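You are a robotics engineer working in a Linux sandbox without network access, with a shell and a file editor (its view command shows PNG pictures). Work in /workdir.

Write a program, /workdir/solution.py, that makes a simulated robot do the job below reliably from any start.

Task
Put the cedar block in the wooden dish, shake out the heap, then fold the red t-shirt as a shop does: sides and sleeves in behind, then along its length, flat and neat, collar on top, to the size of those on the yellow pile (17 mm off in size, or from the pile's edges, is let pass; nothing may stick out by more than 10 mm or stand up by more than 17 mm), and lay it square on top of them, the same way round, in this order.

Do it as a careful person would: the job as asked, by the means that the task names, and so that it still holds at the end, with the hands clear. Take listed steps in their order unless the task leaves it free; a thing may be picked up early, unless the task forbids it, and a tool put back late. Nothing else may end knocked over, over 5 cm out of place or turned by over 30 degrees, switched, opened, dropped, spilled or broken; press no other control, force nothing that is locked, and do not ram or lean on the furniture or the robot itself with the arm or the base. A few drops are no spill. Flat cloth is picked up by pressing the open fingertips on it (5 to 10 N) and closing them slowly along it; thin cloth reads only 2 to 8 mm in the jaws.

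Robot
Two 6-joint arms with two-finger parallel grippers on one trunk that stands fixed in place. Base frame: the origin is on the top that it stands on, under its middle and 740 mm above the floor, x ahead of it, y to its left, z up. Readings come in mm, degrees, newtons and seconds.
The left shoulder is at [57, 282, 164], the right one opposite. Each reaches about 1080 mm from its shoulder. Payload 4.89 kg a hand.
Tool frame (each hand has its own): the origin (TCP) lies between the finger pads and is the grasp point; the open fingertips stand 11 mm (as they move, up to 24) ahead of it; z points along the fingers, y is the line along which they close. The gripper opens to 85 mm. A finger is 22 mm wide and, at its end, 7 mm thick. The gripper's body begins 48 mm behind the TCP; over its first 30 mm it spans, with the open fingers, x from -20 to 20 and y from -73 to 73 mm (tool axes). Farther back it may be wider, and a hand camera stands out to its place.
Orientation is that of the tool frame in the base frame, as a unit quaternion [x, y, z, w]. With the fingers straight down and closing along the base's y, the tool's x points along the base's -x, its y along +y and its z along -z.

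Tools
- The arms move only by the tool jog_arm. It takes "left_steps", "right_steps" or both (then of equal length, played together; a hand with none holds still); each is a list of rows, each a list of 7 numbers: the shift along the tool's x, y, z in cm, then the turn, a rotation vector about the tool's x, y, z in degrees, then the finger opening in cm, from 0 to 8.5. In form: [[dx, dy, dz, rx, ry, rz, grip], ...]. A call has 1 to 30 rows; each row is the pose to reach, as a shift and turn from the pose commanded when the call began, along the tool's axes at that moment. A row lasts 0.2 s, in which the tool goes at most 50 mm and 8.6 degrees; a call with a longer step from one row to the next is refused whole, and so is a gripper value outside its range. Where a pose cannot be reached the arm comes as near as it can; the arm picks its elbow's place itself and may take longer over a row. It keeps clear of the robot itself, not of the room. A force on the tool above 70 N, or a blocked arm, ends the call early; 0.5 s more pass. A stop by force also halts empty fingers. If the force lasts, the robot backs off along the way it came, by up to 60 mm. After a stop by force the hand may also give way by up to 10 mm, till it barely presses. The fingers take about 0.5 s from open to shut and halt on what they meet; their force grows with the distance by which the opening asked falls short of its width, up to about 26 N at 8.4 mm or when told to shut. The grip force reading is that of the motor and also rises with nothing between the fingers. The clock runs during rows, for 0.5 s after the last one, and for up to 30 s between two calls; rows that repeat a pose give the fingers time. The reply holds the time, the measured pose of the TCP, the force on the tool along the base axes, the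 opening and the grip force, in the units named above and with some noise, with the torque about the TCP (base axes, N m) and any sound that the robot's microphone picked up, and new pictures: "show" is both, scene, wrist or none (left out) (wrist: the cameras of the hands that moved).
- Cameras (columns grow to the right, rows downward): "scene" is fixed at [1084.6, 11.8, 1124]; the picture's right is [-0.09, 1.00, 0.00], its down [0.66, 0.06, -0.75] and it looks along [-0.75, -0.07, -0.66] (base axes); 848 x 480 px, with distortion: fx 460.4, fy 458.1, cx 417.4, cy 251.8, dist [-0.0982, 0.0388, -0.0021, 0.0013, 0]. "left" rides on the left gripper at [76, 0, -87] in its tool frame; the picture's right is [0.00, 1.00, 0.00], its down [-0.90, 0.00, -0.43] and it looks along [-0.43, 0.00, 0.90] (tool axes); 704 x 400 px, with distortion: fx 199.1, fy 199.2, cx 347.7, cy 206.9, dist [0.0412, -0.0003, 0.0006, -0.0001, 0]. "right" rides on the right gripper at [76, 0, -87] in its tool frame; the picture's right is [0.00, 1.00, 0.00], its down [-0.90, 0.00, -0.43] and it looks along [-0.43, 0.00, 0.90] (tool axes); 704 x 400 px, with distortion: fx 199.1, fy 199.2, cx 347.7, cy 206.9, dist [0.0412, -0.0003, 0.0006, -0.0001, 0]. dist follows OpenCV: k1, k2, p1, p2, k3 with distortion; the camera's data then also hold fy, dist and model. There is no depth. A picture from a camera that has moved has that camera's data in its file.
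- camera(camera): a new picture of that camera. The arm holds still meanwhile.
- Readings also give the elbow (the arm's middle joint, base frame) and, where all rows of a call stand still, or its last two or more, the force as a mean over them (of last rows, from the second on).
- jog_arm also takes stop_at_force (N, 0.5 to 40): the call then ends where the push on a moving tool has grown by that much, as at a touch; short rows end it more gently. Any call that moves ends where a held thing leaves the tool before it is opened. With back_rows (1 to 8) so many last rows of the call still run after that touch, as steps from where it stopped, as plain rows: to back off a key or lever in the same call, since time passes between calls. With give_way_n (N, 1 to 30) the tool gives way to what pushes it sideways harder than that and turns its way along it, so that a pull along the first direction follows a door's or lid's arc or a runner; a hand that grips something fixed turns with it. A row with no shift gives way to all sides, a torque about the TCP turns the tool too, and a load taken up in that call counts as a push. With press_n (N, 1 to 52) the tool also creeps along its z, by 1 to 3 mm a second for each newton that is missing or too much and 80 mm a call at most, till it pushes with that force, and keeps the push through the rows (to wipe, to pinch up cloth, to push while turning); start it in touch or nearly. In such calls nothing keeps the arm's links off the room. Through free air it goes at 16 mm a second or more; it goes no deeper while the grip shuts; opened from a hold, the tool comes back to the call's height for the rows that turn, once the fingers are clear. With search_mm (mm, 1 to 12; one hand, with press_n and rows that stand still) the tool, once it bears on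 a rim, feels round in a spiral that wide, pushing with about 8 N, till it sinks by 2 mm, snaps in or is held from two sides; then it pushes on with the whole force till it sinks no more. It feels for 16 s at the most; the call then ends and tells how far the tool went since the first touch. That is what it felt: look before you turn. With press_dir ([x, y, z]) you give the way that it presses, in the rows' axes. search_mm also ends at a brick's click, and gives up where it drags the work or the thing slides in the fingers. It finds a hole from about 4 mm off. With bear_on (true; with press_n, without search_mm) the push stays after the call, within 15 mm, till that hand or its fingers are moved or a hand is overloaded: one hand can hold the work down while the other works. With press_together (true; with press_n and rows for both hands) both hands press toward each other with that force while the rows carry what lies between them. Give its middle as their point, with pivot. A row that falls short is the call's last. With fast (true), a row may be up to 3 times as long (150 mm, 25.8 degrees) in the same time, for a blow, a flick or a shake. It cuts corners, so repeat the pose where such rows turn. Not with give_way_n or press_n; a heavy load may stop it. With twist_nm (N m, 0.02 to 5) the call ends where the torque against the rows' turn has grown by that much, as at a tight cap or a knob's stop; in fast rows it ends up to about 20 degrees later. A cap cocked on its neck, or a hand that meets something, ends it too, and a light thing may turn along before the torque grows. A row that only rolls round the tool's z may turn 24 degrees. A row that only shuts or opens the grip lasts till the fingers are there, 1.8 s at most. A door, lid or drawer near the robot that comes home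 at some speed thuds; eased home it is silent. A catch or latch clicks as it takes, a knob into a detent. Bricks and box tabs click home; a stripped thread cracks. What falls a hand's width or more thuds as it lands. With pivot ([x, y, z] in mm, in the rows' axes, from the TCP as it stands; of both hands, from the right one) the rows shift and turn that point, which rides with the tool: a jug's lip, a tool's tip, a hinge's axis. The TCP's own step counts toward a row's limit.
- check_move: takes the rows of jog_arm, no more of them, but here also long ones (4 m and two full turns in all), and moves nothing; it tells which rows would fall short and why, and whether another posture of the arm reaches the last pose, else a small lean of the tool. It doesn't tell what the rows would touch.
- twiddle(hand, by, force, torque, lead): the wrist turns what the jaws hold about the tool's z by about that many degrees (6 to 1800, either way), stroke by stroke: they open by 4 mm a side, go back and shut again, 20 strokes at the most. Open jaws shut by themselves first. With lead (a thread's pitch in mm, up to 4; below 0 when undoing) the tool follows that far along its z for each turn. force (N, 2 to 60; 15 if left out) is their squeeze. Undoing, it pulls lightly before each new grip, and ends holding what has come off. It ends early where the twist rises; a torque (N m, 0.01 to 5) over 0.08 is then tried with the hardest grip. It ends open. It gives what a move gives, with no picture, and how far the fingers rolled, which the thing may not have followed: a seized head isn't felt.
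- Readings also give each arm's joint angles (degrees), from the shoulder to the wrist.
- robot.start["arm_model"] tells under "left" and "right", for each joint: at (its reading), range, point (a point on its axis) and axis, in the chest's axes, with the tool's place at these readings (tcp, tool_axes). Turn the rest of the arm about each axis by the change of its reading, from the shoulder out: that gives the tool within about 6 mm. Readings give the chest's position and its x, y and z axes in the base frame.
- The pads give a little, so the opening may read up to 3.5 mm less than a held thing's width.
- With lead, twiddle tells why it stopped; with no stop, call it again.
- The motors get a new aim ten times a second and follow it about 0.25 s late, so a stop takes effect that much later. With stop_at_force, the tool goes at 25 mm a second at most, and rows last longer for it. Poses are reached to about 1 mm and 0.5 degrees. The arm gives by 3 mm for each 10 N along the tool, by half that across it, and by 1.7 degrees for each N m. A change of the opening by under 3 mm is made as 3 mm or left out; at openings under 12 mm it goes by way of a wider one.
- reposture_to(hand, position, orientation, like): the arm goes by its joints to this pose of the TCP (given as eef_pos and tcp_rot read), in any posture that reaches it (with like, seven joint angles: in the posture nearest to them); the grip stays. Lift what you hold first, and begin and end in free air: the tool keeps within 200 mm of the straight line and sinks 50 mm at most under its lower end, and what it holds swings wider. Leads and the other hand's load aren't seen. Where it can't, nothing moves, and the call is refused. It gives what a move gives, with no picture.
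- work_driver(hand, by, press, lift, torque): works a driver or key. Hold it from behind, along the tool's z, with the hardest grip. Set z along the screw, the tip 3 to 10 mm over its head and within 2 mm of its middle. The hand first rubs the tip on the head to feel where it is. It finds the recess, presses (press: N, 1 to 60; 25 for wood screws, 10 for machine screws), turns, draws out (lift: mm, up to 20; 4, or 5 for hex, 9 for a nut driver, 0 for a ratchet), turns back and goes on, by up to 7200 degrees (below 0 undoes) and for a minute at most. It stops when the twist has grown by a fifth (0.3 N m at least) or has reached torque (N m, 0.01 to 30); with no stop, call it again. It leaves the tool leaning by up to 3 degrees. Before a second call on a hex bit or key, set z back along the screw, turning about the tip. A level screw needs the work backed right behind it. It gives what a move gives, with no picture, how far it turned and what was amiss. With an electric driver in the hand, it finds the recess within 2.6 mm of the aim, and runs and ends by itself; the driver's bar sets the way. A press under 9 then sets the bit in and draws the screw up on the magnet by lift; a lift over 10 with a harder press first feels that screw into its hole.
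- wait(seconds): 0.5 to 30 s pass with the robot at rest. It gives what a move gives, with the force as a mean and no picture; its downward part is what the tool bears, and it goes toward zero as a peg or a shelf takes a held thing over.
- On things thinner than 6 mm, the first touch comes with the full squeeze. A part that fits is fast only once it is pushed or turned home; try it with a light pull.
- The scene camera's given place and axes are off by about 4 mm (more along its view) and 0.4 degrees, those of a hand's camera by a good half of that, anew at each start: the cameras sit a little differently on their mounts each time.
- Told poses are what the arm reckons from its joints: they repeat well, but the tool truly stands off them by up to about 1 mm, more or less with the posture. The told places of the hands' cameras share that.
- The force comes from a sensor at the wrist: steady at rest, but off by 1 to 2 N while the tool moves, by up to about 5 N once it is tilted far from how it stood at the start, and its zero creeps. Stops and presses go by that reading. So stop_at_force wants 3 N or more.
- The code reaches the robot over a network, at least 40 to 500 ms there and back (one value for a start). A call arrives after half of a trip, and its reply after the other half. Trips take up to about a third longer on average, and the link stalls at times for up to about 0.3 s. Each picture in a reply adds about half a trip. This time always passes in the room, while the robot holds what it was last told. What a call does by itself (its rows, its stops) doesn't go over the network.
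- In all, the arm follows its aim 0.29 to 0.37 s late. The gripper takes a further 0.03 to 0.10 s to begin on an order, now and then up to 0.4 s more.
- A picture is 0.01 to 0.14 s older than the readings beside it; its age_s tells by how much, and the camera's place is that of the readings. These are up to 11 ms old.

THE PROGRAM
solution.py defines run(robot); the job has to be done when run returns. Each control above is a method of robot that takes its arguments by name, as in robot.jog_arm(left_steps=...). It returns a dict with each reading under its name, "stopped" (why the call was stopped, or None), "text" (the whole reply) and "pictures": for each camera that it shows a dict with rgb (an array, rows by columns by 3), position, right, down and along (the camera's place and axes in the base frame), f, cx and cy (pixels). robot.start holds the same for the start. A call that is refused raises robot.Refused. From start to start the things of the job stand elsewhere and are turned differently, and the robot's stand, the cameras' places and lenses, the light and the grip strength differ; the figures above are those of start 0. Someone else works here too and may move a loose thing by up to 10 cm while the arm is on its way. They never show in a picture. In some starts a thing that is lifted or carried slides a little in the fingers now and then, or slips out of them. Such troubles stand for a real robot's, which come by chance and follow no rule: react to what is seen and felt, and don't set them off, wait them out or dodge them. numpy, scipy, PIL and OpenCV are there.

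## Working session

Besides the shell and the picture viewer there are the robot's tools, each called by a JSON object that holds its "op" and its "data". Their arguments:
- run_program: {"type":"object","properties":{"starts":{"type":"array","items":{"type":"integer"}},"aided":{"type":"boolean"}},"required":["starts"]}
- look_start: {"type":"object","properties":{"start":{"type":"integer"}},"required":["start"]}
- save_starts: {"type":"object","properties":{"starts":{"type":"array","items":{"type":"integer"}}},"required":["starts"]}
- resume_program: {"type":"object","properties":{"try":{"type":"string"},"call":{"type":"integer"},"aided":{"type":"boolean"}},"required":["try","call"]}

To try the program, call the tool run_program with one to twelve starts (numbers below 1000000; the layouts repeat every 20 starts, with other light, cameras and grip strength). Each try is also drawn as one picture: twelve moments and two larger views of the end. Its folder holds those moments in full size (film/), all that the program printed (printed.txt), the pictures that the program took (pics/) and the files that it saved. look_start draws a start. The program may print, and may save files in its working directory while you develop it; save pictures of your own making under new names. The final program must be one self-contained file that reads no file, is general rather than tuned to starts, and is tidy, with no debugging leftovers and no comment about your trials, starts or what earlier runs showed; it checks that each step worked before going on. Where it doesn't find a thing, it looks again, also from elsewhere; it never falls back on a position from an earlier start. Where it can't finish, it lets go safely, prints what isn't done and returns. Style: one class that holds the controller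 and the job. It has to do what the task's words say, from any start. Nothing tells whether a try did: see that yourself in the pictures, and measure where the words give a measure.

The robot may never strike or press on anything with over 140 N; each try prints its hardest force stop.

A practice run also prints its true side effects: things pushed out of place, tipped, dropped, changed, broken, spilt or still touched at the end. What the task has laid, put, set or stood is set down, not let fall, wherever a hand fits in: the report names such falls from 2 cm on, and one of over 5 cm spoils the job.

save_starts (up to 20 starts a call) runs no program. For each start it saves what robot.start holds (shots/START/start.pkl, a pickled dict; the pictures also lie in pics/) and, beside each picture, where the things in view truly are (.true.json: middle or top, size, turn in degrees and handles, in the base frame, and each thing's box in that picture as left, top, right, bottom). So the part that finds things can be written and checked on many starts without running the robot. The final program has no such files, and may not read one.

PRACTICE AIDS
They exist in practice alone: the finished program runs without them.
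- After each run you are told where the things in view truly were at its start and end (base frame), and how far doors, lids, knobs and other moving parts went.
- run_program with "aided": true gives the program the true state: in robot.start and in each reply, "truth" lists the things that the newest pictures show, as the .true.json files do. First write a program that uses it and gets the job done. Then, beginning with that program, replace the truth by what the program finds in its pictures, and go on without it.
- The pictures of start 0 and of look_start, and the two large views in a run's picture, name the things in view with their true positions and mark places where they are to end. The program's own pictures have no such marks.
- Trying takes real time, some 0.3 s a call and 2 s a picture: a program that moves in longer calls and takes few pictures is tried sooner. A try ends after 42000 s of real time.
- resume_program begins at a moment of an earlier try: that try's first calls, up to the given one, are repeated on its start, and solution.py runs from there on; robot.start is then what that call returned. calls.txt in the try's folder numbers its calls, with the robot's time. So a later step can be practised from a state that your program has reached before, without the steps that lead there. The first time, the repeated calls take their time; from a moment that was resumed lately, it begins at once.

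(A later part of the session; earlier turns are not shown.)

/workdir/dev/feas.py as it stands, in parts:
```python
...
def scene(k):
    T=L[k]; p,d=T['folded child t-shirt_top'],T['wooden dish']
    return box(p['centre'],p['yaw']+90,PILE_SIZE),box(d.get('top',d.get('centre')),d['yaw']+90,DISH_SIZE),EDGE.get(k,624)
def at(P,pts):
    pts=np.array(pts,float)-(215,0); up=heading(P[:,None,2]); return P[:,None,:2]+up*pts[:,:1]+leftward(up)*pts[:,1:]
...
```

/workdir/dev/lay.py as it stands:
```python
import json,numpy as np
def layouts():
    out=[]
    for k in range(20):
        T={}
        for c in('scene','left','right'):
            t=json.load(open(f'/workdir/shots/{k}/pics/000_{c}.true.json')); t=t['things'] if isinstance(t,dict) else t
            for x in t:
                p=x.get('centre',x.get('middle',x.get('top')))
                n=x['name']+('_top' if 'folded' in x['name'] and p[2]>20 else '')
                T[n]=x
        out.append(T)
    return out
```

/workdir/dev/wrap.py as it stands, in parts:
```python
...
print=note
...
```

```bash
cd /workdir && for f in dev/build.py dev/wrap.py dev/draw.py dev/dry.py dev/feas.py dev/lib.py dev/lg.py dev/l.sh dev/exp/t1.py dev/exp/d1.py dev/exp/d3.py dev/exp/unfold.py; do echo "=== $f"; cat $f; done; ls runs | tail -30; nproc
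```

```text
=== dev/build.py
import sys,glob
parts=[open(f).read() for f in sorted(glob.glob('/workdir/src/[a-y]_*.py'))]
if sys.argv[1]=='final': parts.append(open('/workdir/src/z_run.py').read())
else: parts+=['\n'+open('/workdir/dev/'+f).read() for f in('draw.py','wrap.py','exp/foldlib.py','exp/'+sys.argv[1]+'.py')]
open('/workdir/solution.py','w').write(''.join(parts))
=== dev/wrap.py
import time, builtins, traceback, functools
_log=open('log.txt','w'); _t0=time.time(); DEV=SimpleNamespace(pic=None,n=0,truth={},calls=0,job=None,depth=0,quiet=False)
def note(*a): builtins.print('%3d %5.0f %5.0f'%(DEV.calls,DEV.job.reply['time_s'] if DEV.job else 0,time.time()-_t0),*a,file=_log,flush=True)
print=note
def _r(x,n=0):
    if isinstance(x,dict): return {k:_r(v,n) for k,v in x.items()}
    if isinstance(x,(list,tuple)): return [_r(v,n) for v in x]
    if isinstance(x,np.ndarray): return (np.round(x).astype(int) if n==0 else np.round(x,n)).tolist()
    if isinstance(x,(float,np.floating)): return round(float(x),1)
    if isinstance(x,SimpleNamespace): return _r({k:v for k,v in vars(x).items() if k in('middle','angle','size','floor')})
    return x
class Spy:
    def __init__(s,r): s.r=r; s.start=r.start; s.Refused=r.Refused
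    def __getattr__(s,n):
        def f(**k):
            r=getattr(s.r,n)(**k); DEV.calls+=1
            for l in r['text'].split('\n'):
                if not l.startswith(('time_s','left_','right_','chest','left joints','right joints','picture','stops so','taken','hardest')) and l.strip() and 'as much as was asked' not in l: note('  TEXT',l[:250])
            if r.get('truth'): DEV.truth.update({t['name']+('2' if t['name'].startswith('folded') and t['centre'][2]<20 else ''):t for t in(r['truth']['things'] if isinstance(r['truth'],dict) else r['truth'])})
            if n=='camera': DEV.pic=r['pictures'][k['camera']]
            return r
        return f
def dev_truth():
    t=DEV.truth.get('red t-shirt')
    return t and {k:_r(np.array(t[k])) if k!='lies_open' else t[k] for k in('lies_open','top_z','own_corners','neck') if k in t}
def dev_save(name,im):
    if not DEV.quiet: cv2.imwrite('v%03d_%s.jpg'%(DEV.calls,name),im)
def dev_state(J): return ' '.join('%s%s o=%.1f F%s'%(h[0],_r(J.at[h][:6]),J.opening(h),_r(np.array(J.reply[h+'_ft_force']))) for h in HANDS)
def hook(name,before=None,after=None):
    f=getattr(ShirtFolder,name)
    @functools.wraps(f)
    def g(J,*a,**k):
        if before: before(J,*a,**k)
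        r=f(J,*a,**k)
        if after: after(J,r,*a,**k)
        return r
    setattr(ShirtFolder,name,g)
def _cloth(J,r,p):
    DEV.cloth=r
    if r is not None: DEV.cpic=p; note('cloth',dev_shirt(r),'whole' if r.whole else 'CUT',dev_truth())
def _draw(J,pts=(),name='look'):
    c=DEV.cloth
    if not DEV.quiet: dev_save(name,dev_draw(DEV.cpic,[border(c.mask),dev_out(c.fit)],pts,'%d %s %s\n%s'%(DEV.calls,name,DEV.truth.get('red t-shirt',{}).get('lies_open',''),dev_shirt(c)),box=(J.edge-640,J.edge+30,-520,280),s=2.4))
hook('find_cloth',after=_cloth)
for _n in('find_pile','find_dish','find_block'): hook(_n,after=lambda J,r,p,n=_n:note(n,_r(r)))
for _n in('draw_out','open_up','relay','move_block','recover'): hook(_n,before=lambda J,*a,n=_n,**k:(setattr(DEV,'step',n+''.join(str(x)[0] for x in a[1:])),note('==',DEV.step)))
hook('pinch',before=lambda J,st,*a,**k:_draw(J,[st[h][:2] for h in HANDS if h in st],DEV.step),after=lambda J,r,*a,**k:note('pinched',dev_state(J)))
hook('hang',after=lambda J,r,*a,**k:note('hung',_r(J.hold()),dev_state(J)))
hook('plan_lay',after=lambda J,r,*a,**k:note('lay at',_r(r[0])))
hook('release',before=lambda J,*a,**k:note('release',dev_state(J)))
hook('survey',after=lambda J,r:note('edge',J.edge))
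hook('play',before=lambda J,p,room,**k:room<0 and note('  room',_r(room),{h:[_r(q[0]),_r(q[-1])] for h,q in p.items()}))
def run(robot):
    J=DEV.job=ShirtFolder(Spy(robot))
    try: experiment(J); builtins.print('ok',round(J.reply['time_s']),round(time.time()-_t0))
    except Exception as e:
        note(traceback.format_exc()); builtins.print('FAIL',repr(e)[:150],round(J.reply['time_s']),round(time.time()-_t0))
=== dev/draw.py
def dev_plan(picture,height=3,box=(-100,720,-560,420),s=2.):
    G=np.stack(np.meshgrid(np.arange(box[0],box[1],s),np.arange(box[2],box[3],s),indexing='ij'),-1)
    rays=np.dstack([G,np.full(G.shape[:2],float(height))])-picture['position']; d=np.maximum(rays@picture['along'],1e-3)
    x,y=rays@picture['right']/d,rays@picture['down']/d; k1,k2,p1,p2,k3=picture['dist']; r2=np.minimum(x*x+y*y,6); g=1+k1*r2+k2*r2**2
    c=picture['cx']+picture['f']*(x*g+2*p1*x*y+p2*(r2+2*x*x)); r=picture['cy']+picture['fy']*(y*g+p1*(r2+2*y*y)+2*p2*x*y)
    im=np.ascontiguousarray(cv2.remap(np.asarray(picture['rgb']),c.astype(np.float32),r.astype(np.float32),cv2.INTER_CUBIC)[...,::-1])
    px=lambda p:np.round((np.asarray(p,float)[...,:2]-[box[0],box[2]])[...,::-1]/s).astype(np.int32)
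    return im,px
def dev_draw(picture,lines=(),pts=(),text='',**k):
    im,px=dev_plan(picture,**k)
    for l,c in zip(lines,[(255,255,255),(255,0,0),(0,160,0),(0,255,255),(255,0,255)]*3): cv2.polylines(im,[px(l)],True,c,1)
    for p,c in zip(pts,[(0,255,0),(255,255,0)]+[(0,0,0)]*30): cv2.circle(im,tuple(int(v) for v in px(p)),4,c,2)
    for i,t in enumerate(text.split('\n')):
        cv2.putText(im,t,(4,14+15*i),0,.45,(255,255,255),3); cv2.putText(im,t,(4,14+15*i),0,.45,(0,0,0),1)
    return im
def dev_shirt(sh): return 'top%.2f hem%.2f ov%.2f w%.0f %s'%(sh.top,sh.hem,sh.overlap,sh.warp,'UP' if sh.face_up else 'dn')
def dev_out(fit,P=None):
    P=SHIRT if P is None else P
    return placed(fit,along(np.vstack([P,P[0]]),8))
=== dev/dry.py
# kinematic dry run of solution.py with made-up cloth: dry.py layout seed
import sys,os,pickle,numpy as np,importlib.util,time
from scipy.spatial.transform import Rotation as Rot
sys.path.insert(0,'/workdir/dev'); from lay import layouts
EDGE={6:470,10:470,14:524,15:520,19:570}; L=layouts()
class R:
    class Refused(Exception): pass
    def __init__(s,k,m):
        s.st={a:b for a,b in pickle.load(open(f'/workdir/shots/{k}/start.pkl','rb')).items() if a not in('pictures',)}; s.st['text']=''; s.start=dict(s.st); s.m=m
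    def camera(s,camera): return dict(s.st,pictures={camera:None})
    def wait(s,seconds): return dict(s.st)
    def jog_arm(s,left_steps=None,right_steps=None,fast=False,stop_at_force=None,**k):
        s.st['stopped']=None
        for h,rows in (('left',left_steps),('right',right_steps)):
            if not rows: continue
            assert len(rows)<=30
            a=np.array([[0]*7]+rows); m=3 if fast else 1
            assert np.linalg.norm(np.diff(a[:,:3],axis=0),axis=1).max()<=5*m and a[:,6].min()>=0 and a[:,6].max()<=8.5
            Q=Rot.from_rotvec(a[:,3:6],degrees=True); assert np.degrees((Q[:-1].inv()*Q[1:]).magnitude()).max()<=8.6*m
            i=-1
            if stop_at_force and left_steps and right_steps: i=min(len(rows),1); s.st['stopped']='touch'
            R0=Rot.from_quat(s.st[h+'_tcp_rot']); s.st[h+'_eef_pos']=list(s.st[h+'_eef_pos']+R0.apply(a[i,:3]*10)); s.st[h+'_tcp_rot']=list((R0*Q[i]).as_quat())
            s.st[h+'_opening']=a[i,6]*10 or (3 if s.m.DEV.step!='move_block' else 35)
            y=s.m.DEV.job.at[h][3]; s.st[h+'_joint angles']=[0]*6+[y if h=='left' else -y]
        s.st['time_s']+=.2*len(left_steps or right_steps)+.5
        return dict(s.st)
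def dry(k,seed):
    os.makedirs(f'/tmp/dry{k}',exist_ok=True); os.chdir(f'/tmp/dry{k}'); sp=importlib.util.spec_from_file_location('sol','/workdir/solution.py'); m=importlib.util.module_from_spec(sp); sp.loader.exec_module(m)
    m.DEV.quiet=True; m.DEV.step=''; T=L[k]; rng=np.random.default_rng(seed); C=m.ShirtFolder; vec=m.vec; NS=m.SimpleNamespace
    def box(c,a,size):
        b=NS(middle=vec(*c[:2]),angle=a,size=size); b.mask=(abs(m.in_box(b,m.GRID))<size/2).all(-1); return b
    p,d,b=T['folded child t-shirt_top'],T['wooden dish'],T['cedar block']; W=NS(block=box(b['centre'],b['yaw'],m.BLOCK_SIZE),up=False); W.block.floor=42
    m.front_edge=lambda a,b:EDGE.get(k,624)
    C.find_pile=lambda J,_:box(p['centre'],p['yaw']+90,m.PILE_SIZE); C.find_dish=lambda J,_:box(d.get('top',d.get('centre')),d['yaw']+90,m.DISH_SIZE); C.find_block=lambda J,_:W.block
    m.hook('move_block',after=lambda J,r:setattr(W.block,'floor',m.DISH_FLOOR))
    c=vec(*T['red t-shirt']['centre'][:2]); W.poly=c+np.array([(55,-74),(40,-20),(100,0),(10,110),(-100,10),(-20,-60)]); W.motif=None
    def cloth(J,_):
        mask=m.painted(W.poly); col=np.zeros(m.GRID.shape[:2]+(3,))
        if W.motif is not None: col[m.length(m.GRID-W.motif)<25,1]=1
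        s=m.read_shirt(col,mask); s.middle=m.GRID[mask].mean(0); s.whole=True; m.DEV.cloth=s; m.note('cloth',m.dev_shirt(s)); return s
    C.find_cloth=cloth
    def pinched(J,r,st,*a,**kw):
        if m.DEV.step.startswith('relay'):
            s=m.DEV.cloth; v=(st['left'][:2]-st['right'][:2])@m.leftward(m.heading(np.degrees(s.fit[2]))); W.good=(v<0)==bool(s.face_up)
    m.hook('pinch',after=pinched)
    def laid(J,r,cloth,later,width,side=1,*a,**kw):
        r=r[0]; l=m.heading(r[2]); f=lambda q:r[:2]-side*m.leftward(l)*np.array(q)[...,:1]+l*np.array(q)[...,1:]; W.poly=f(cloth); W.motif=None
        if m.DEV.step=='open_up':
            fit=m.rigid(f(vec(180,0)),r[2]+rng.choice([0,180,45,135])+rng.normal(0,15)); W.poly=m.placed(fit,np.vstack([m.SHIRT[:4],[(330,0)],m.SHIRT[-4:]])); W.motif=m.placed(fit,m.MOTIF) if rng.random()<.5 else None
        if m.DEV.step=='relayT' and W.good==(side>0): W.motif=f(vec(94,0))
        if m.DEV.step=='relayF' and W.good!=(side>0): W.motif=f(vec(276,0))
    m.hook('plan_lay',after=laid); m.W=W
    if hasattr(m,'dry_hooks'): m.dry_hooks(W)
    print(k,end=' '); m.run(R(k,m)); t=open('log.txt').read().split('\n')
    print('   ',[l.split('== ')[1] for l in t if '== ' in l],[l.split('lay at ')[1] for l in t if 'lay at' in l][-2:],[l.split()[4] for l in t if ' room ' in l and 'setback' not in l])
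if __name__=='__main__':
    for k in eval(sys.argv[1]): dry(k,int(sys.argv[2])*100+k)
=== dev/feas.py
exec(open('/workdir/dev/lib.py').read())
from lay import layouts
EDGE={6:470,10:470,14:524,15:520,19:570}; L=layouts()
def box(c,a,size):
    b=SimpleNamespace(middle=vec(*c[:2]),angle=a,size=size); b.mask=(abs(in_box(b,GRID))<size/2).all(-1); return b
def scene(k):
    T=L[k]; p,d=T['folded child t-shirt_top'],T['wooden dish']
    return box(p['centre'],p['yaw']+90,PILE_SIZE),box(d.get('top',d.get('centre')),d['yaw']+90,DISH_SIZE),EDGE.get(k,624)
def at(P,pts):
    pts=np.array(pts,float)-(215,0); up=heading(P[:,None,2]); return P[:,None,:2]+up*pts[:,:1]+leftward(up)*pts[:,1:]
def study(k):
    pile,dish,edge=scene(k); taken=pile.mask|dish.mask
    for foot,r in(((0,0),55),((60,420),80),((60,-420),80)): taken=taken|(length(GRID-foot)<r)
    free=depth_in(~taken)
    P=np.stack(np.meshgrid(np.arange(160,460,20),np.arange(-300,60,20),np.arange(-180,180,10)),-1).reshape(-1,3).astype(float)
    S=SHIRT.copy(); S[[3,-4],1]*=.93
    w=at(P,np.vstack([along(np.vstack([S,S[0]]),30),[(u,v) for u in(70,170,270,350) for v in(-70,0,70)]])); c={'obst':(np.maximum(18-sample(free,w),0)**2).sum(1)/20,'edge':(np.maximum(w[...,0]-edge+10,0)**2).sum(1)/50}
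    tot=c['obst']+c['edge']
    def either(pair,z,pit,sw=True,tw=(0,)):
        q=at(P,pair); a=best_stances(q,z,edge,tw,pit)[1]
        return np.minimum(a,best_stances(q[:,::-1],z,edge,tw,pit)[1]) if sw else a
    lo,hi=(0,24,-24),(0,22,-22,44,-44)
    tasks=[('pick',[(396,70),(396,-70)],0,lo,False),('hem',[(14,70),(14,-70)],0,lo,True),('sL',[(14,134),(312,215)],0,lo,True),('sR',[(14,-134),(312,-215)],0,lo,True),('eL',[(14,54),(312,-27)],8,hi,True),('eR',[(14,-54),(312,27)],8,hi,True),
      ('layE',[(384,118),(384,-118)],7,hi,True),('layS',[(-60,118),(-60,-118)],390,hi,True)]
    for i,(n,pair,z,pit,sw) in enumerate(tasks):
        keep=np.argsort(tot)[:[2500,1500,600,400,300,200,200,200][i]]; P,tot=P[keep],tot[keep]; c={a:b[keep] for a,b in c.items()}
        c[n]=either(pair,z,pit,sw); tot=tot+c[n]
    o=np.argsort(tot); j=o[0]; alt=[i for i in o if abs(wrap(P[i,2]-P[j,2]))>50][:1]
    for j in [j]+alt: print(k,P[j].astype(int),int(tot[j]),{a:int(b[j]) for a,b in c.items() if b[j]>=8})
if __name__=='__main__':
    for k in eval(sys.argv[1]): study(k)
=== dev/lib.py
import sys,time,json,pickle,glob,os; sys.path.insert(0,'/workdir/dev')
for _f in sorted(glob.glob('/workdir/src/[a-c]_*.py')): exec(compile(open(_f).read(),_f,'exec'))
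exec(open('/workdir/dev/draw.py').read())
from show import mont
def load(p):
    c=json.load(open(p[:-4]+'.json')); c['rgb']=cv2.imread(p)[...,::-1].copy()
    for k in('position','right','down','along'): c[k]=np.array(c[k],float)
    return c
=== dev/lg.py
import sys,re
# compact log: lg.py run start...
for k in sys.argv[2:]:
    print('==',k); last=None; n=0
    for l in open(f'/workdir/runs/{sys.argv[1]}_start{k}/log.txt'):
        m=re.match(r'\s*(\d+)\s+(\d+)\s+(\d+) (.*)',l)
        if not m:
            if re.match(r'\w*(Error|Refused)|robot',l): print(l.strip()[:160])
            continue
        t=m[4]
        if t.startswith(('find_','edge','== move_block','hung','release','Traceback','== recover')): continue
        if t.startswith('cloth'): t=re.sub(r"\{'lies_open': ([\d.]+).*",r'\1',t)
        t=re.sub(r' F\[[^\]]*\]','',t).replace('l[520, 570, 280, 0, 0, 0] o=85','').replace(', ',',')
        if t[:40]==last: continue
        last=t[:40]; n+=1
        if n<48: print(m[1],t[:150])
=== dev/l.sh
#!/bin/sh
cut -c5-420 runs/$1*/log.txt | sed "s/, /,/g; s/'corners.*'top_z/'top_z/"; python3 dev/show.py ${2:-3} runs/$1*/v*.jpg
=== dev/exp/t1.py
def experiment(J):
    setup2(J); F=Fr(vec(501,210),heading(-116.1),1); m,F=snap(J,'half',F,(320,95),h=300,z=12,box=(200,424,189))
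    transfer_t(J,F,m,[[(-120,-215,25,66),(-160,-150,70,72),(-160,-70,85,62)],[(-130,0,85,42)],[(-85,25,85,22)],[(-45,18,75,8),(-15,6,62,0)]]); final(J)
=== dev/exp/d1.py
exec_lib=0
def experiment(J):
    J.edge=626.; DEV.step='fold'
    J.pile=SimpleNamespace(middle=vec(453,229),angle=183.,size=PILE_SIZE)
    sh=J.find_cloth(J.picture('right')); fit=sh.fit
    side_fold(J,fit,sh.mask,1); m=snap(J,'side1',fit,lines=[BOX],h=380)
    side_fold(J,fit,m,-1); m=snap(J,'side2',fit,lines=[BOX],h=380)
=== dev/exp/d3.py
def experiment(J):
    setup2(J); sh=J.find_cloth(J.picture('right')); vf=84
    pair=placed(sh.fit,[(384,-91),(16,-79)]); st,c=J.stance_for(pair,(0,)); note('stance',_r(st),c)
    J.pinch(st); w0=J.hold()[4]; J.hang(380,w0+6)
    cloth=np.array([(0,-203),(233,-203),(233,53),(326,115),(221,187),(85,231),(0,202)],float)
    both=lambda p:[p,p[::-1]]
    J.lay(cloth,[[[(15,193),(155,193)]],both([(15,-189),(155,-189)]),both([(219,-189),(307,109)]),both([(139,-189),(51,109)])])
    L,R=J.ends; a=unit(L-R); F=Fr(R-a*16,a,-1)
    m,F=snap(J,'side1',F,(210,150),fix=(20,370),h=420)
    second_side(J,F,m,land=(8,11)); m,F=snap(J,'side2',F,(210,95),fix=(20,370))
    hem_up(J,F,m,land=(13,13)); m,F=snap(J,'half',F,(320,95),h=300,z=12,box=(205,434,189))
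    transfer(J,F,m); final(J)
=== dev/exp/unfold.py
def experiment(J):
    J.survey(); J.clear_pile()
    try: J.shake_out()
    finally: _draw(J)
014_start4
014_start6
014_start9
015_start0
015_start1
015_start10
015_start13
015_start14
015_start17
015_start19
015_start2
015_start4
015_start6
015_start8
015_start9
016_start0
016_start1
016_start2
016_start3
017_start2
018_start2
019_start2
020_start2
021_start2
022_start2
023_start2
024_start2
025_start2
026_start2
027_start2
2
```

```bash
cd /workdir && sh dev/l.sh 027 4 | cut -c1-330; cat dev/show.py; cat runs/027_start2/printed.txt | tail -5; ls runs/027_start2 runs/020_start2 runs/019_start2 runs/023_start2; python3 - <<'E'
import sys; sys.path.insert(0,'dev')
exec(open('/workdir/dev/feas.py').read().split("def at(")[0])
for k in range(20):
    p,d,e=scene(k); print(k,e,np.round(p.middle),round(p.angle%360),np.round(d.middle),round(d.angle), np.round(L[k]['red t-shirt']['centre']))
E
```

```text
  324    81 half F [501,210] -116.1 1 u 196..413 220:0/184 260:0/184 300:0/188 340:-1/186 375:-1/183 395:0/182 {'top_z': 41.0,'own_corners': [[387,-164,8],[454,-208,16],[460,-64,5],[406,-116,16]],'neck': [406,-192,6]}
  324    81 packet [196.8,413.2,92.1,[401.5,410.4]]
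  324    81 stance {'left': [430,10,1,-26,0,0,30],'right': [552,-50,3,154,11,-5,30]} [3.6]
  334   138 pinched l[424,-2,1,-26,0,0] o=6.5 F[1,4,12] r[546,-62,3,154,11,-5] o=3.2 F[2,2,12]
  338   204 drag0 {'top_z': 98.0,'own_corners': [[303,35,8],[372,-4,14],[362,129,28],[315,87,16]],'neck': [322,10,6]}
  341   245 drag1 {'top_z': 99.0,'own_corners': [[283,144,7],[328,76,9],[371,200,53],[310,183,26]],'neck': [289,111,3]}
  344   302 drag2 {'top_z': 100.0,'own_corners': [[308,211,12],[328,136,12],[408,240,48],[333,242,53]],'neck': [309,184,11]}
  348   371 drag3 {'top_z': 76.0,'own_corners': [[343,255,48],[336,170,48],[461,239,46],[398,268,57]],'neck': [334,227,47]}
  349   402 release l[530,301,53,-87,0,0] o=4.4 F[-1,1,1] r[537,165,53,93,0,0] o=2.9 F[-1,1,2]
  355   439 final F [767,340] -177.0 1 u 225..441 260:-1/182 300:-3/184 340:-7/188 375:-9/188 395:-12/185 {'top_z': 74.0,'own_corners': [[355,258,48],[346,174,52],[472,238,46],[411,269,57]],'neck': [348,229,49]}
import sys,cv2,numpy as np,glob
# show.py out cols files...
def mont(ims,cols,out,w=None):
    H=max(i.shape[0] for i in ims); W=max(i.shape[1] for i in ims)
    ims=[np.pad(i,((0,H-i.shape[0]),(0,W-i.shape[1]),(0,0))) for i in ims]
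    while len(ims)%cols: ims.append(np.zeros_like(ims[0]))
    m=np.vstack([np.hstack(ims[k:k+cols]) for k in range(0,len(ims),cols)])
    if w and m.shape[1]>w: m=cv2.resize(m,None,fx=w/m.shape[1],fy=w/m.shape[1],interpolation=cv2.INTER_AREA)
    cv2.imwrite(out,m)
if __name__=='__main__':
    ims=[]
    for f in sys.argv[2:]:
        im=cv2.imread(f); cv2.putText(im,f.split('/')[-2].split('_')[-1] if '/v' in f else f.split('/')[-1][:-4],(5,im.shape[0]-6),0,.5,(255,0,0),2); ims.append(im)
    mont(ims,int(sys.argv[1]),'/workdir/pics/o.png',1700)
ok 358 441
runs/019_start2:
calls.txt
film
film.png
log.txt
pics
printed.txt
solution.py
v011_side1.jpg
v017_side2.jpg
v026_half.jpg

runs/020_start2:
calls.txt
film
film.png
log.txt
pics
printed.txt
solution.py
v011_side1.jpg
v017_side2.jpg
v025_half.jpg
v033_hang.jpg
v037_final.jpg
v039_finals.jpg

runs/023_start2:
calls.txt
film
film.png
log.txt
pics
printed.txt
solution.py
v002_side2.jpg
v011_half.jpg

runs/027_start2:
calls.txt
film
film.png
log.txt
pics
printed.txt
solution.py
v002_half.jpg
v007_drag0.jpg
v009_drag1.jpg
v011_drag2.jpg
v013_drag3.jpg
v017_final.jpg
v019_finals.jpg
0 624 [471. 262.] 170 [ 442. -495.] 175 [159. 197.  31.]
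1 624 [417. 155.] 185 [ 473. -518.] 161 [134. 201.  31.]
2 624 [453. 229.] 183 [ 490. -513.] 172 [179.  98.  31.]
3 624 [464. 272.] 190 [ 519. -486.] 172 [130. 210.  31.]
4 624 [421. 212.] 179 [ 491. -527.] 198 [109. 134.  31.]
5 624 [475. 232.] 183 [ 550. -510.] 208 [165. 203.  31.]
6 470 [296. 211.] 213 [ 325. -501.] 191 [-25. 161.  31.]
7 624 [474. 178.] 179 [ 492. -519.] 200 [185.  87.  31.]
8 624 [450. 224.] 150 [ 479. -528.] 179 [102. 175.  31.]
9 624 [441. 285.] 201 [ 445. -482.] 198 [153. 196.  30.]
10 470 [302. 320.] 201 [ 280. -494.] 164 [  6. 150.  31.]
11 624 [449. 255.] 183 [ 449. -543.] 195 [129. 144.  31.]
12 624 [446. 238.] 186 [ 424. -504.] 172 [155. 211.  32.]
13 624 [445. 151.] 163 [ 455. -487.] 216 [178. 212.  31.]
14 524 [312. 278.] 171 [ 363. -505.] 210 [  6. 198.  31.]
15 520 [331. 200.] 188 [ 403. -534.] 180 [  7. 197.  31.]
16 624 [418. 292.] 179 [ 460. -565.] 169 [154. 205.  30.]
17 624 [410. 300.] 163 [ 440. -479.] 193 [162. 105.  31.]
18 624 [434. 303.] 208 [ 458. -494.] 174 [167. 200.  31.]
19 570 [396. 114.] 187 [ 433. -483.] 158 [ 50. 160.  31.]
```

View /workdir/pics/o.png

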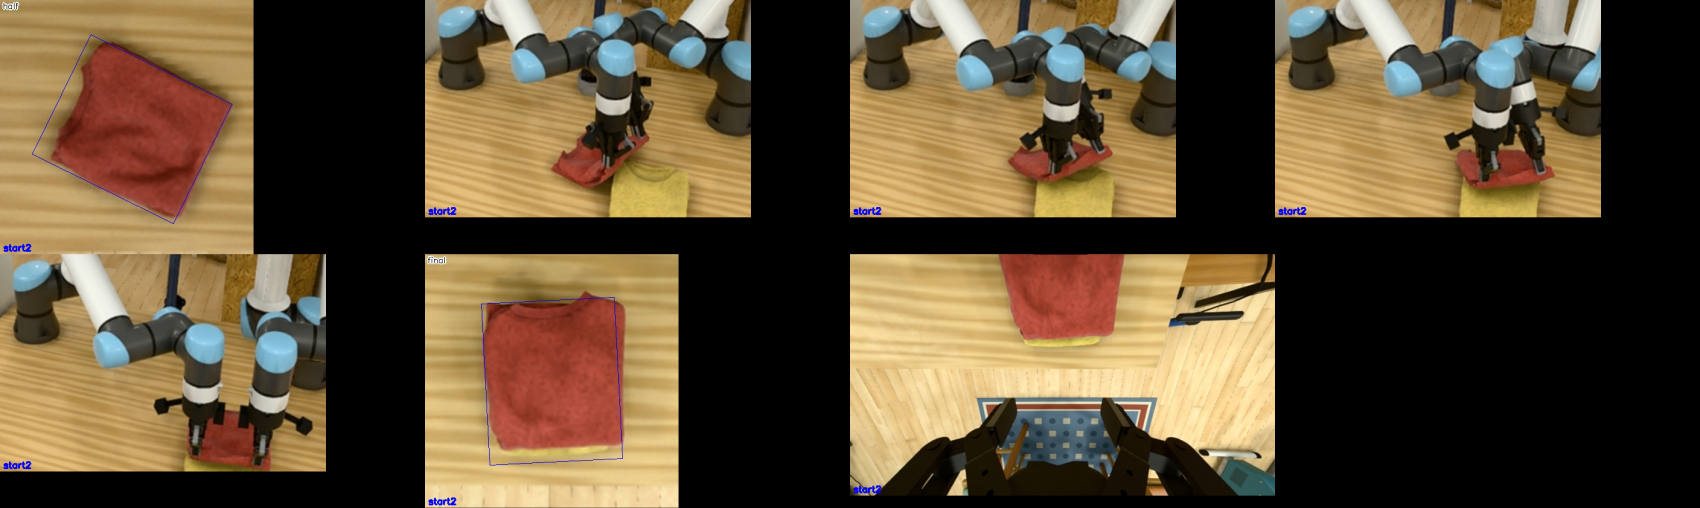

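View /workdir/start0/pics/000_scene.png

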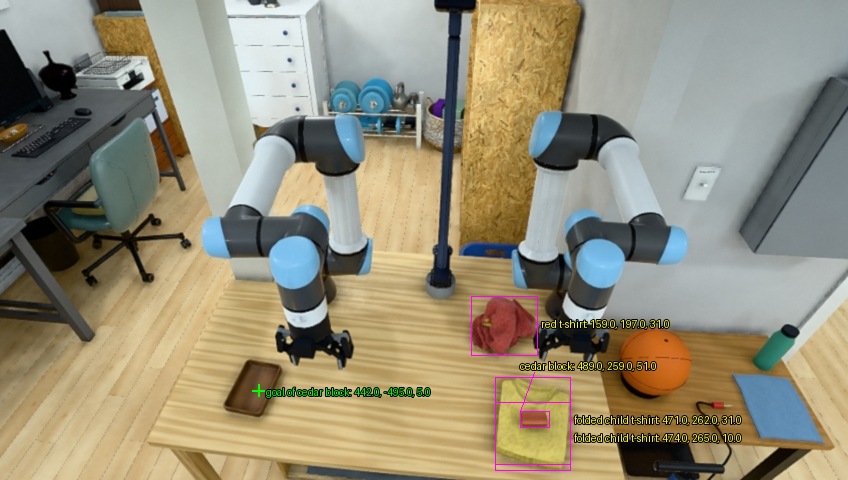

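```bash
cd /workdir && cut -c5-400 runs/020_start2/log.txt | sed "s/, /,/g; s/'corners.*'top_z/'top_z/" | head -24; cut -c5-400 runs/023_start2/log.txt | sed "s/, /,/g; s/'corners.*'top_z/'top_z/"; tail -8 runs/023_start2/solution.py; tail -12 runs/026_start2/solution.py;  cut -c5-400 runs/026_start2/log.txt | sed "s/, /,/g; s/'corners.*'top_z/'top_z/"; python3 dev/show.py 4 runs/020_start2/v011_side1.jpg runs/020_start2/v017_side2.jpg runs/023_start2/v011_half.jpg runs/019_start2/v011_side1.jpg
```

```text
  214     2 cloth top0.80 hem0.98 ov0.94 w15 dn whole {'lies_open': 0.94,'top_z': 32,'own_corners': [[266,-455,5],[96,-181,5],[359,-27,1],[551,-327,8]],'neck': [543,-107,2]}
  214     2 stance {'left': [569,-215,0,-152,0,0,32],'right': [244,-384,4,28,21,11,32]} 14.4
  235   130 pinched l[569,-215,0,-152,0,0] o=4.4 F[0,1,3] r[244,-384,4,28,21,11] o=2.9 F[0,0,12]
  243   222 hung [450,-100,380,90,372] l[450,86,380,-90,0,0] o=4.0 F[1,-1,-1] r[450,-286,380,90,0,0] o=2.9 F[1,0,-1]
  243   222 lay at [261,-175,112]
  251   310 release l[191,-3,7,-68,0,0] o=4.4 F[1,0,1] r[331,-347,7,112,0,0] o=2.9 F[2,1,3]
  258   330 side1 F [338,-368] 111.8 -1 u -11..422 15:-2/232 60:0/233 120:-1/237 180:1/240 220:0/242 260:1/303 300:0/336 340:-2/298 375:-3/239 395:-2/199 {'top_z': 22.0,'own_corners': [[392,-337,8],[549,-296,2],[527,50,7],[332,-4,12]],'neck': [262,52,2]}
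  258   330 side [[16,204],[306,306]]
  258   330 fold stance 7.7 [[521,35,0,-68,0,0,32],[534,-272,0,112,0,0,32]]
  265   372 pinched l[508,30,0,-68,0,0] o=3.6 F[2,1,4] r[521,-277,0,112,0,0] o=2.5 F[2,1,5]
  269   428 release l[283,-60,11,-68,0,0] o=3.2 F[0,0,1] r[465,-299,8,112,0,0] o=2.5 F[1,0,3]
  276   458 side2 F [338,-369] 111.6 -1 u -15..423 15:0/177 60:-1/181 120:-1/182 180:0/182 220:0/185 260:1/182 300:-1/182 340:-1/181 375:-2/182 395:-2/174 {'top_z': 36.0,'own_corners': [[395,-336,8],[462,-323,19],[259,-53,16],[334,-4,12]],'neck': [265,51,2]}
  276   458 fold stance 10.1 [[478,-299,0,-159,0,0,32],[355,-348,0,21,0,0,32]]
  286   488 pinched l[473,-286,0,-159,0,0] o=5.1 F[1,-1,6] r[350,-335,0,21,0,0] o=4.8 F[2,-2,11]
  293   561 release l[347,34,13,-159,0,8] o=3.2 F[-1,0,5] r[224,-14,13,21,0,0] o=4.0 F[1,1,2]
  303   599 half F [338,-369] 111.6 -1 u 199..417 220:-6/186 260:-6/183 300:-5/185 340:-3/185 375:-2/183 395:-2/176 {'top_z': 35.0,'own_corners': [[254,20,5],[313,63,8],[260,-56,11],[337,-14,8]],'neck': [270,46,2]}
  303   599 packet 199.83357676170274 417.7465352620916 89.6382016870124 407.73456626975656
  303   599 stance {'left': [212,4,2,22,-11,-4,32],'right': [342,56,2,202,11,4,32]} 7.2
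  316   650 pinched l[217,-9,2,22,-11,-4] o=5.1 F[-1,5,16] r[347,43,2,202,11,4] o=5.5 F[-1,3,14]
  325   744 over pile l[583,306,272,-87,0,0] o=4.4 F[1,0,-1] r[590,166,272,93,0,0] o=5.1 F[0,0,0]
  332   813 release l[378,295,55,-87,8,0] o=4.4 F[0,0,0] r[386,155,55,93,0,0] o=5.1 F[2,0,1]
  338   845 final F [767,340] -177.0 1 u 212..449 220:150/186 260:20/198 300:4/208 340:-1/220 375:-3/226 395:-2/227 {'top_z': 81.0,'own_corners': [[380,255,58],[361,167,70],[416,126,30],[451,113,34]],'neck': [372,94,10]}
  278     3 side2 F [339,-369] 111.7 -1 u -16..424 15:0/177 60:0/181 120:0/182 180:0/182 220:0/184 260:1/182 300:0/182 340:-2/182 375:-2/182 395:-1/174 {'top_z': 36.0,'own_corners': [[395,-336,8],[462,-323,19],[259,-53,16],[334,-4,12]],'neck': [265,51,2]}
  278     3 shoulder 412.071951916231 89.02353395067392 90.11850204429331
  278     3 fold stance 3.7 [[340,62,0,-158,0,0,32],[210,10,2,22,-11,-4,32]]
  288    58 pinched l[345,49,0,-158,0,0] o=5.1 F[-1,3,10] r[215,-3,2,22,-11,-4] o=2.1 F[2,1,6]
  297   225 release l[479,-292,12,-158,0,0] o=5.1 F[1,0,2] r[349,-344,12,22,0,0] o=2.1 F[1,0,1]
  306   273 half F [189,8] -68.3 1 u 223..443 220:11/11 260:3/197 300:2/191 340:-2/190 375:-5/187 395:-4/182 {'top_z': 45.0,'own_corners': [[395,-348,7],[473,-338,15],[381,-228,5],[375,-302,16]],'neck': [425,-362,4]}
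  306   273 packet [223.8,443.2,95.5,[438.5,442.5]]
  306   273 stance {'left': [500,-326,0,-158,0,0,36],'right': [370,-378,0,22,0,0,36]} [0.]
  316   294 (36,8) l o=35.9 z9.7 F[0,0,1] T[10,40,10] r o=35.9 z9.9 F[1,0,1] T[0,80,10]
  318   313 (36,5) l o=35.9 z7.1 F[-1,1,1] T[-140,-40,10] r o=35.9 z6.8 F[2,0,4] T[0,210,-20]
  319   332 (36,2) l o=36.5 z5.0 F[0,1,4] T[-10,170,10] r o=36.5 z5.3 F[0,0,9] T[150,170,0]
  320   354 (36,0) l o=36.5 z4.0 F[0,0,9] T[130,180,10] r o=36.9 z4.7 F[0,-1,19] T[240,270,-10]
  322   385 (22,0) l o=22.4 z3.9 F[2,-2,10] T[60,190,20] r o=23.2 z4.2 F[-4,-7,40] T[520,500,60]
  322   385   room -20.0 {'left': [[496,-315,2,-158,5,-13,13],[496,-315,2,-158,5,-13,13]],'right': [[366,-367,2,22,5,-13,13],[366,-367,2,22,5,-13,13]]}
  322   385 Traceback (most recent call last):
le "solution.py",line 998,in run
try: experiment(J); builtins.print('ok',round(J.reply['time_s']),round(time.time()-_t0))
     ~~~~~~~~~~^^^
le "solution.py",line 1161,in experiment
transfer_v(J,F,m,h=5,z0=-1.5,probe=True); final(J)
~~~~~~~~~~^^^^^^^^^^^^^^^^^^^^^^^^^^^^^^
le "solution.py",line 1155,in transfer_v
scoop(J,st,-F.a,o=o,**k); q=J.hold(); J.carry([q+np.r_[-F.a*12,60,0,0]],25); scene(J,'lift'); note(ft(J))
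~~~~~^^^^^^^^^^^^^^^^^^^
le "solution.py",line 1081,in scoop
J.move({k:[at(g,*q) for q in r] for k,g in st.items()},exact='all'); note(r[-1],ft(J))
~~~~~~^^^^^^^^^^^^^^^^^^^^^^^^^^^^^^^^^^^^^^^^^^^^^^^^^^^^^^^^^^^^^
le "solution.py",line 561,in move
return self.play(*self.plan(goals,step,exact),**options)
       ~~~~~~~~~^^^^^^^^^^^^^^^^^^^^^^^^^^^^^^^^^^^^^^^^^^^
le "solution.py",line 977,in g
r=f(J,*a,**k)
le "solution.py",line 532,in play
raise RuntimeError("the arms have no room for a move")
imeError: the arms have no room for a move

    st,cost=best_stances(pair[None],.5,J.edge,(0,),(0,12,-12),o); st=dict(zip(HANDS,st[0])); note('stance',_r(st),cost)
    scoop(J,st,-F.a,o=o,**k); q=J.hold(); J.carry([q+np.r_[-F.a*12,60,0,0]],25); scene(J,'lift'); note(ft(J))
    onto_pile(J,-F.a,-heading(J.pile.angle)*s,e-bite-(lo+hi)/2,e-bite-lo,flip=False,land=12)

def experiment(J):
    setup2(J); F=Fr(vec(338,-369),heading(111.6),-1); m,F=snap(J,'side2',F,(210,95),fix=(20,370))
    collar_down(J,F,m,fold=203,land=(12,12)); F=Fr(F.at((406,0)),-F.a,-F.sg); m,F=snap(J,'half',F,(320,95),h=300,z=12,box=(200,424,189))
    transfer_v(J,F,m,h=5,z0=-1.5,probe=True); final(J)
    k=(abs(q[:,1])<65)&(q[:,0]<0); u0=np.median(q[k,0]); k=(abs(q[:,0])<70)&(q[:,1]<-60); v0=np.median(q[k,1])
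    return Fr(b.middle+heading(ang)*(u0-200)+heading(ang+90)*v0,heading(ang),1)

def experiment(J):
    setup2(J); F=Fr(vec(189,8),heading(-68.3),1); p=F.at((223+10,97))
    J.pinch({'right':pose(p,.5,21.7,28)},F.a); a=J.at['right']; path=[]; T=a[:2]+F.a*190
    for psi in (112,112,112,104,96,88,80,72,72):
        T=T+heading(psi)*19; path.append(pose(T+190*heading(psi),14,psi-90))
    J.move({'right':path},25); J.release(28)
    F=Fr(T-heading(72)*-420+heading(162)*95,heading(252),1); m,_=snap(J,'moved',F,(320,95),h=300,z=12,box=(200,424,189)) 
    F=packet_frame(m,252); m,F=snap(J,'half',F,(320,95),h=300,z=12,box=(200,424,189))
    transfer_s(J,F,m,probe=True,s=-1); final(J)
  311    46 pinched l[520,570,280,0,0,0] o=85.1 F[0,1,0] r[370,-184,0,22,0,0] o=4.4 F[0,3,11]
  315    98 release l[520,570,280,0,0,0] o=85.1 F[0,1,0] r[486,-16,14,-18,0,0] o=4.0 F[1,0,0]
  320   121 moved F [467,233] -108.0 1 u 209..431 220:9/121 260:3/189 300:-2/183 340:-9/182 375:-15/176 395:-16/170 {'top_z': 41.0,'own_corners': [[387,-164,8],[454,-208,16],[460,-64,5],[406,-116,16]],'neck': [406,-192,6]}
  322   123 half F [501,210] -116.1 1 u 197..413 220:0/184 260:0/185 300:0/188 340:-1/187 375:-1/183 395:0/183 {'top_z': 41.0,'own_corners': [[387,-164,8],[454,-208,16],[460,-64,5],[406,-116,16]],'neck': [406,-192,6]}
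  322   123 packet [197.1,413.6,92.0,[401.1,409.9]]
  322   123 stance {'left': [350,-112,0,64,0,0,32],'right': [505,-187,2,64,-5,-11,32]} [9.6] 355.5995887378932 -1.6899064673014281 186.2043810302519
  329   146 (32,8) l o=31.9 z10.8 F[0,0,0] T[-40,60,0] r o=31.9 z13.0 F[2,0,0] T[10,230,60]
  330   170 (32,2) l o=31.9 z6.0 F[0,1,4] T[-70,-60,10] r o=32.5 z7.9 F[1,0,3] T[30,210,0]
  332   191 (32,0) l o=31.9 z4.8 F[1,3,7] T[-120,-20,30] r o=32.9 z7.0 F[0,0,8] T[20,340,20]
  333   219 (20,0) l o=19.6 z4.6 F[-1,2,11] T[-60,60,-10] r o=20.7 z6.5 F[3,-1,12] T[70,350,40]
  334   242 (13,0) l o=11.2 z5.2 F[-3,1,13] T[-40,10,0] r o=10.8 z6.9 F[5,-1,15] T[30,340,40]
  336   268 (10,1,0) l o=6.8 z5.2 F[-4,2,17] T[-190,20,-20] r o=4.0 z6.9 F[2,-1,20] T[110,320,-30]
  338   314 lift {'top_z': 84.0,'own_corners': [[379,-154,22],[451,-207,16],[458,-66,5],[406,-109,27]],'neck': [410,-179,40]}
  338   314 l o=5.1 z56.0 F[2,0,-2] T[-90,180,-60] r o=2.9 z56.6 F[1,0,0] T[20,160,-30]
  344   443 over pile l[582,313,245,3,0,0] o=5.1 F[0,0,-1] r[590,159,245,3,0,0] o=2.9 F[1,0,-1]
  344   453 hang {'top_z': 269.0,'own_corners': [[547,311,190],[493,314,44],[616,116,110],[594,285,203]],'neck': [542,235,230]}
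  349   574 laid {'top_z': 91.0,'own_corners': [[397,297,42],[484,312,42],[527,119,1],[450,270,46]],'neck': [359,226,46]}
  349   574 release l[399,303,51,3,0,0] o=5.1 F[2,-1,4] r[407,150,51,3,0,0] o=2.9 F[1,1,0]
  355   632 final F [767,340] -177.0 1 u 178..432 180:82/136 220:0/166 260:-21/202 300:-13/200 340:-9/196 375:-9/192 395:-4/183 {'top_z': 91.0,'own_corners': [[396,299,43],[484,312,43],[527,119,1],[451,270,46]],'neck': [355,225,43]}
```

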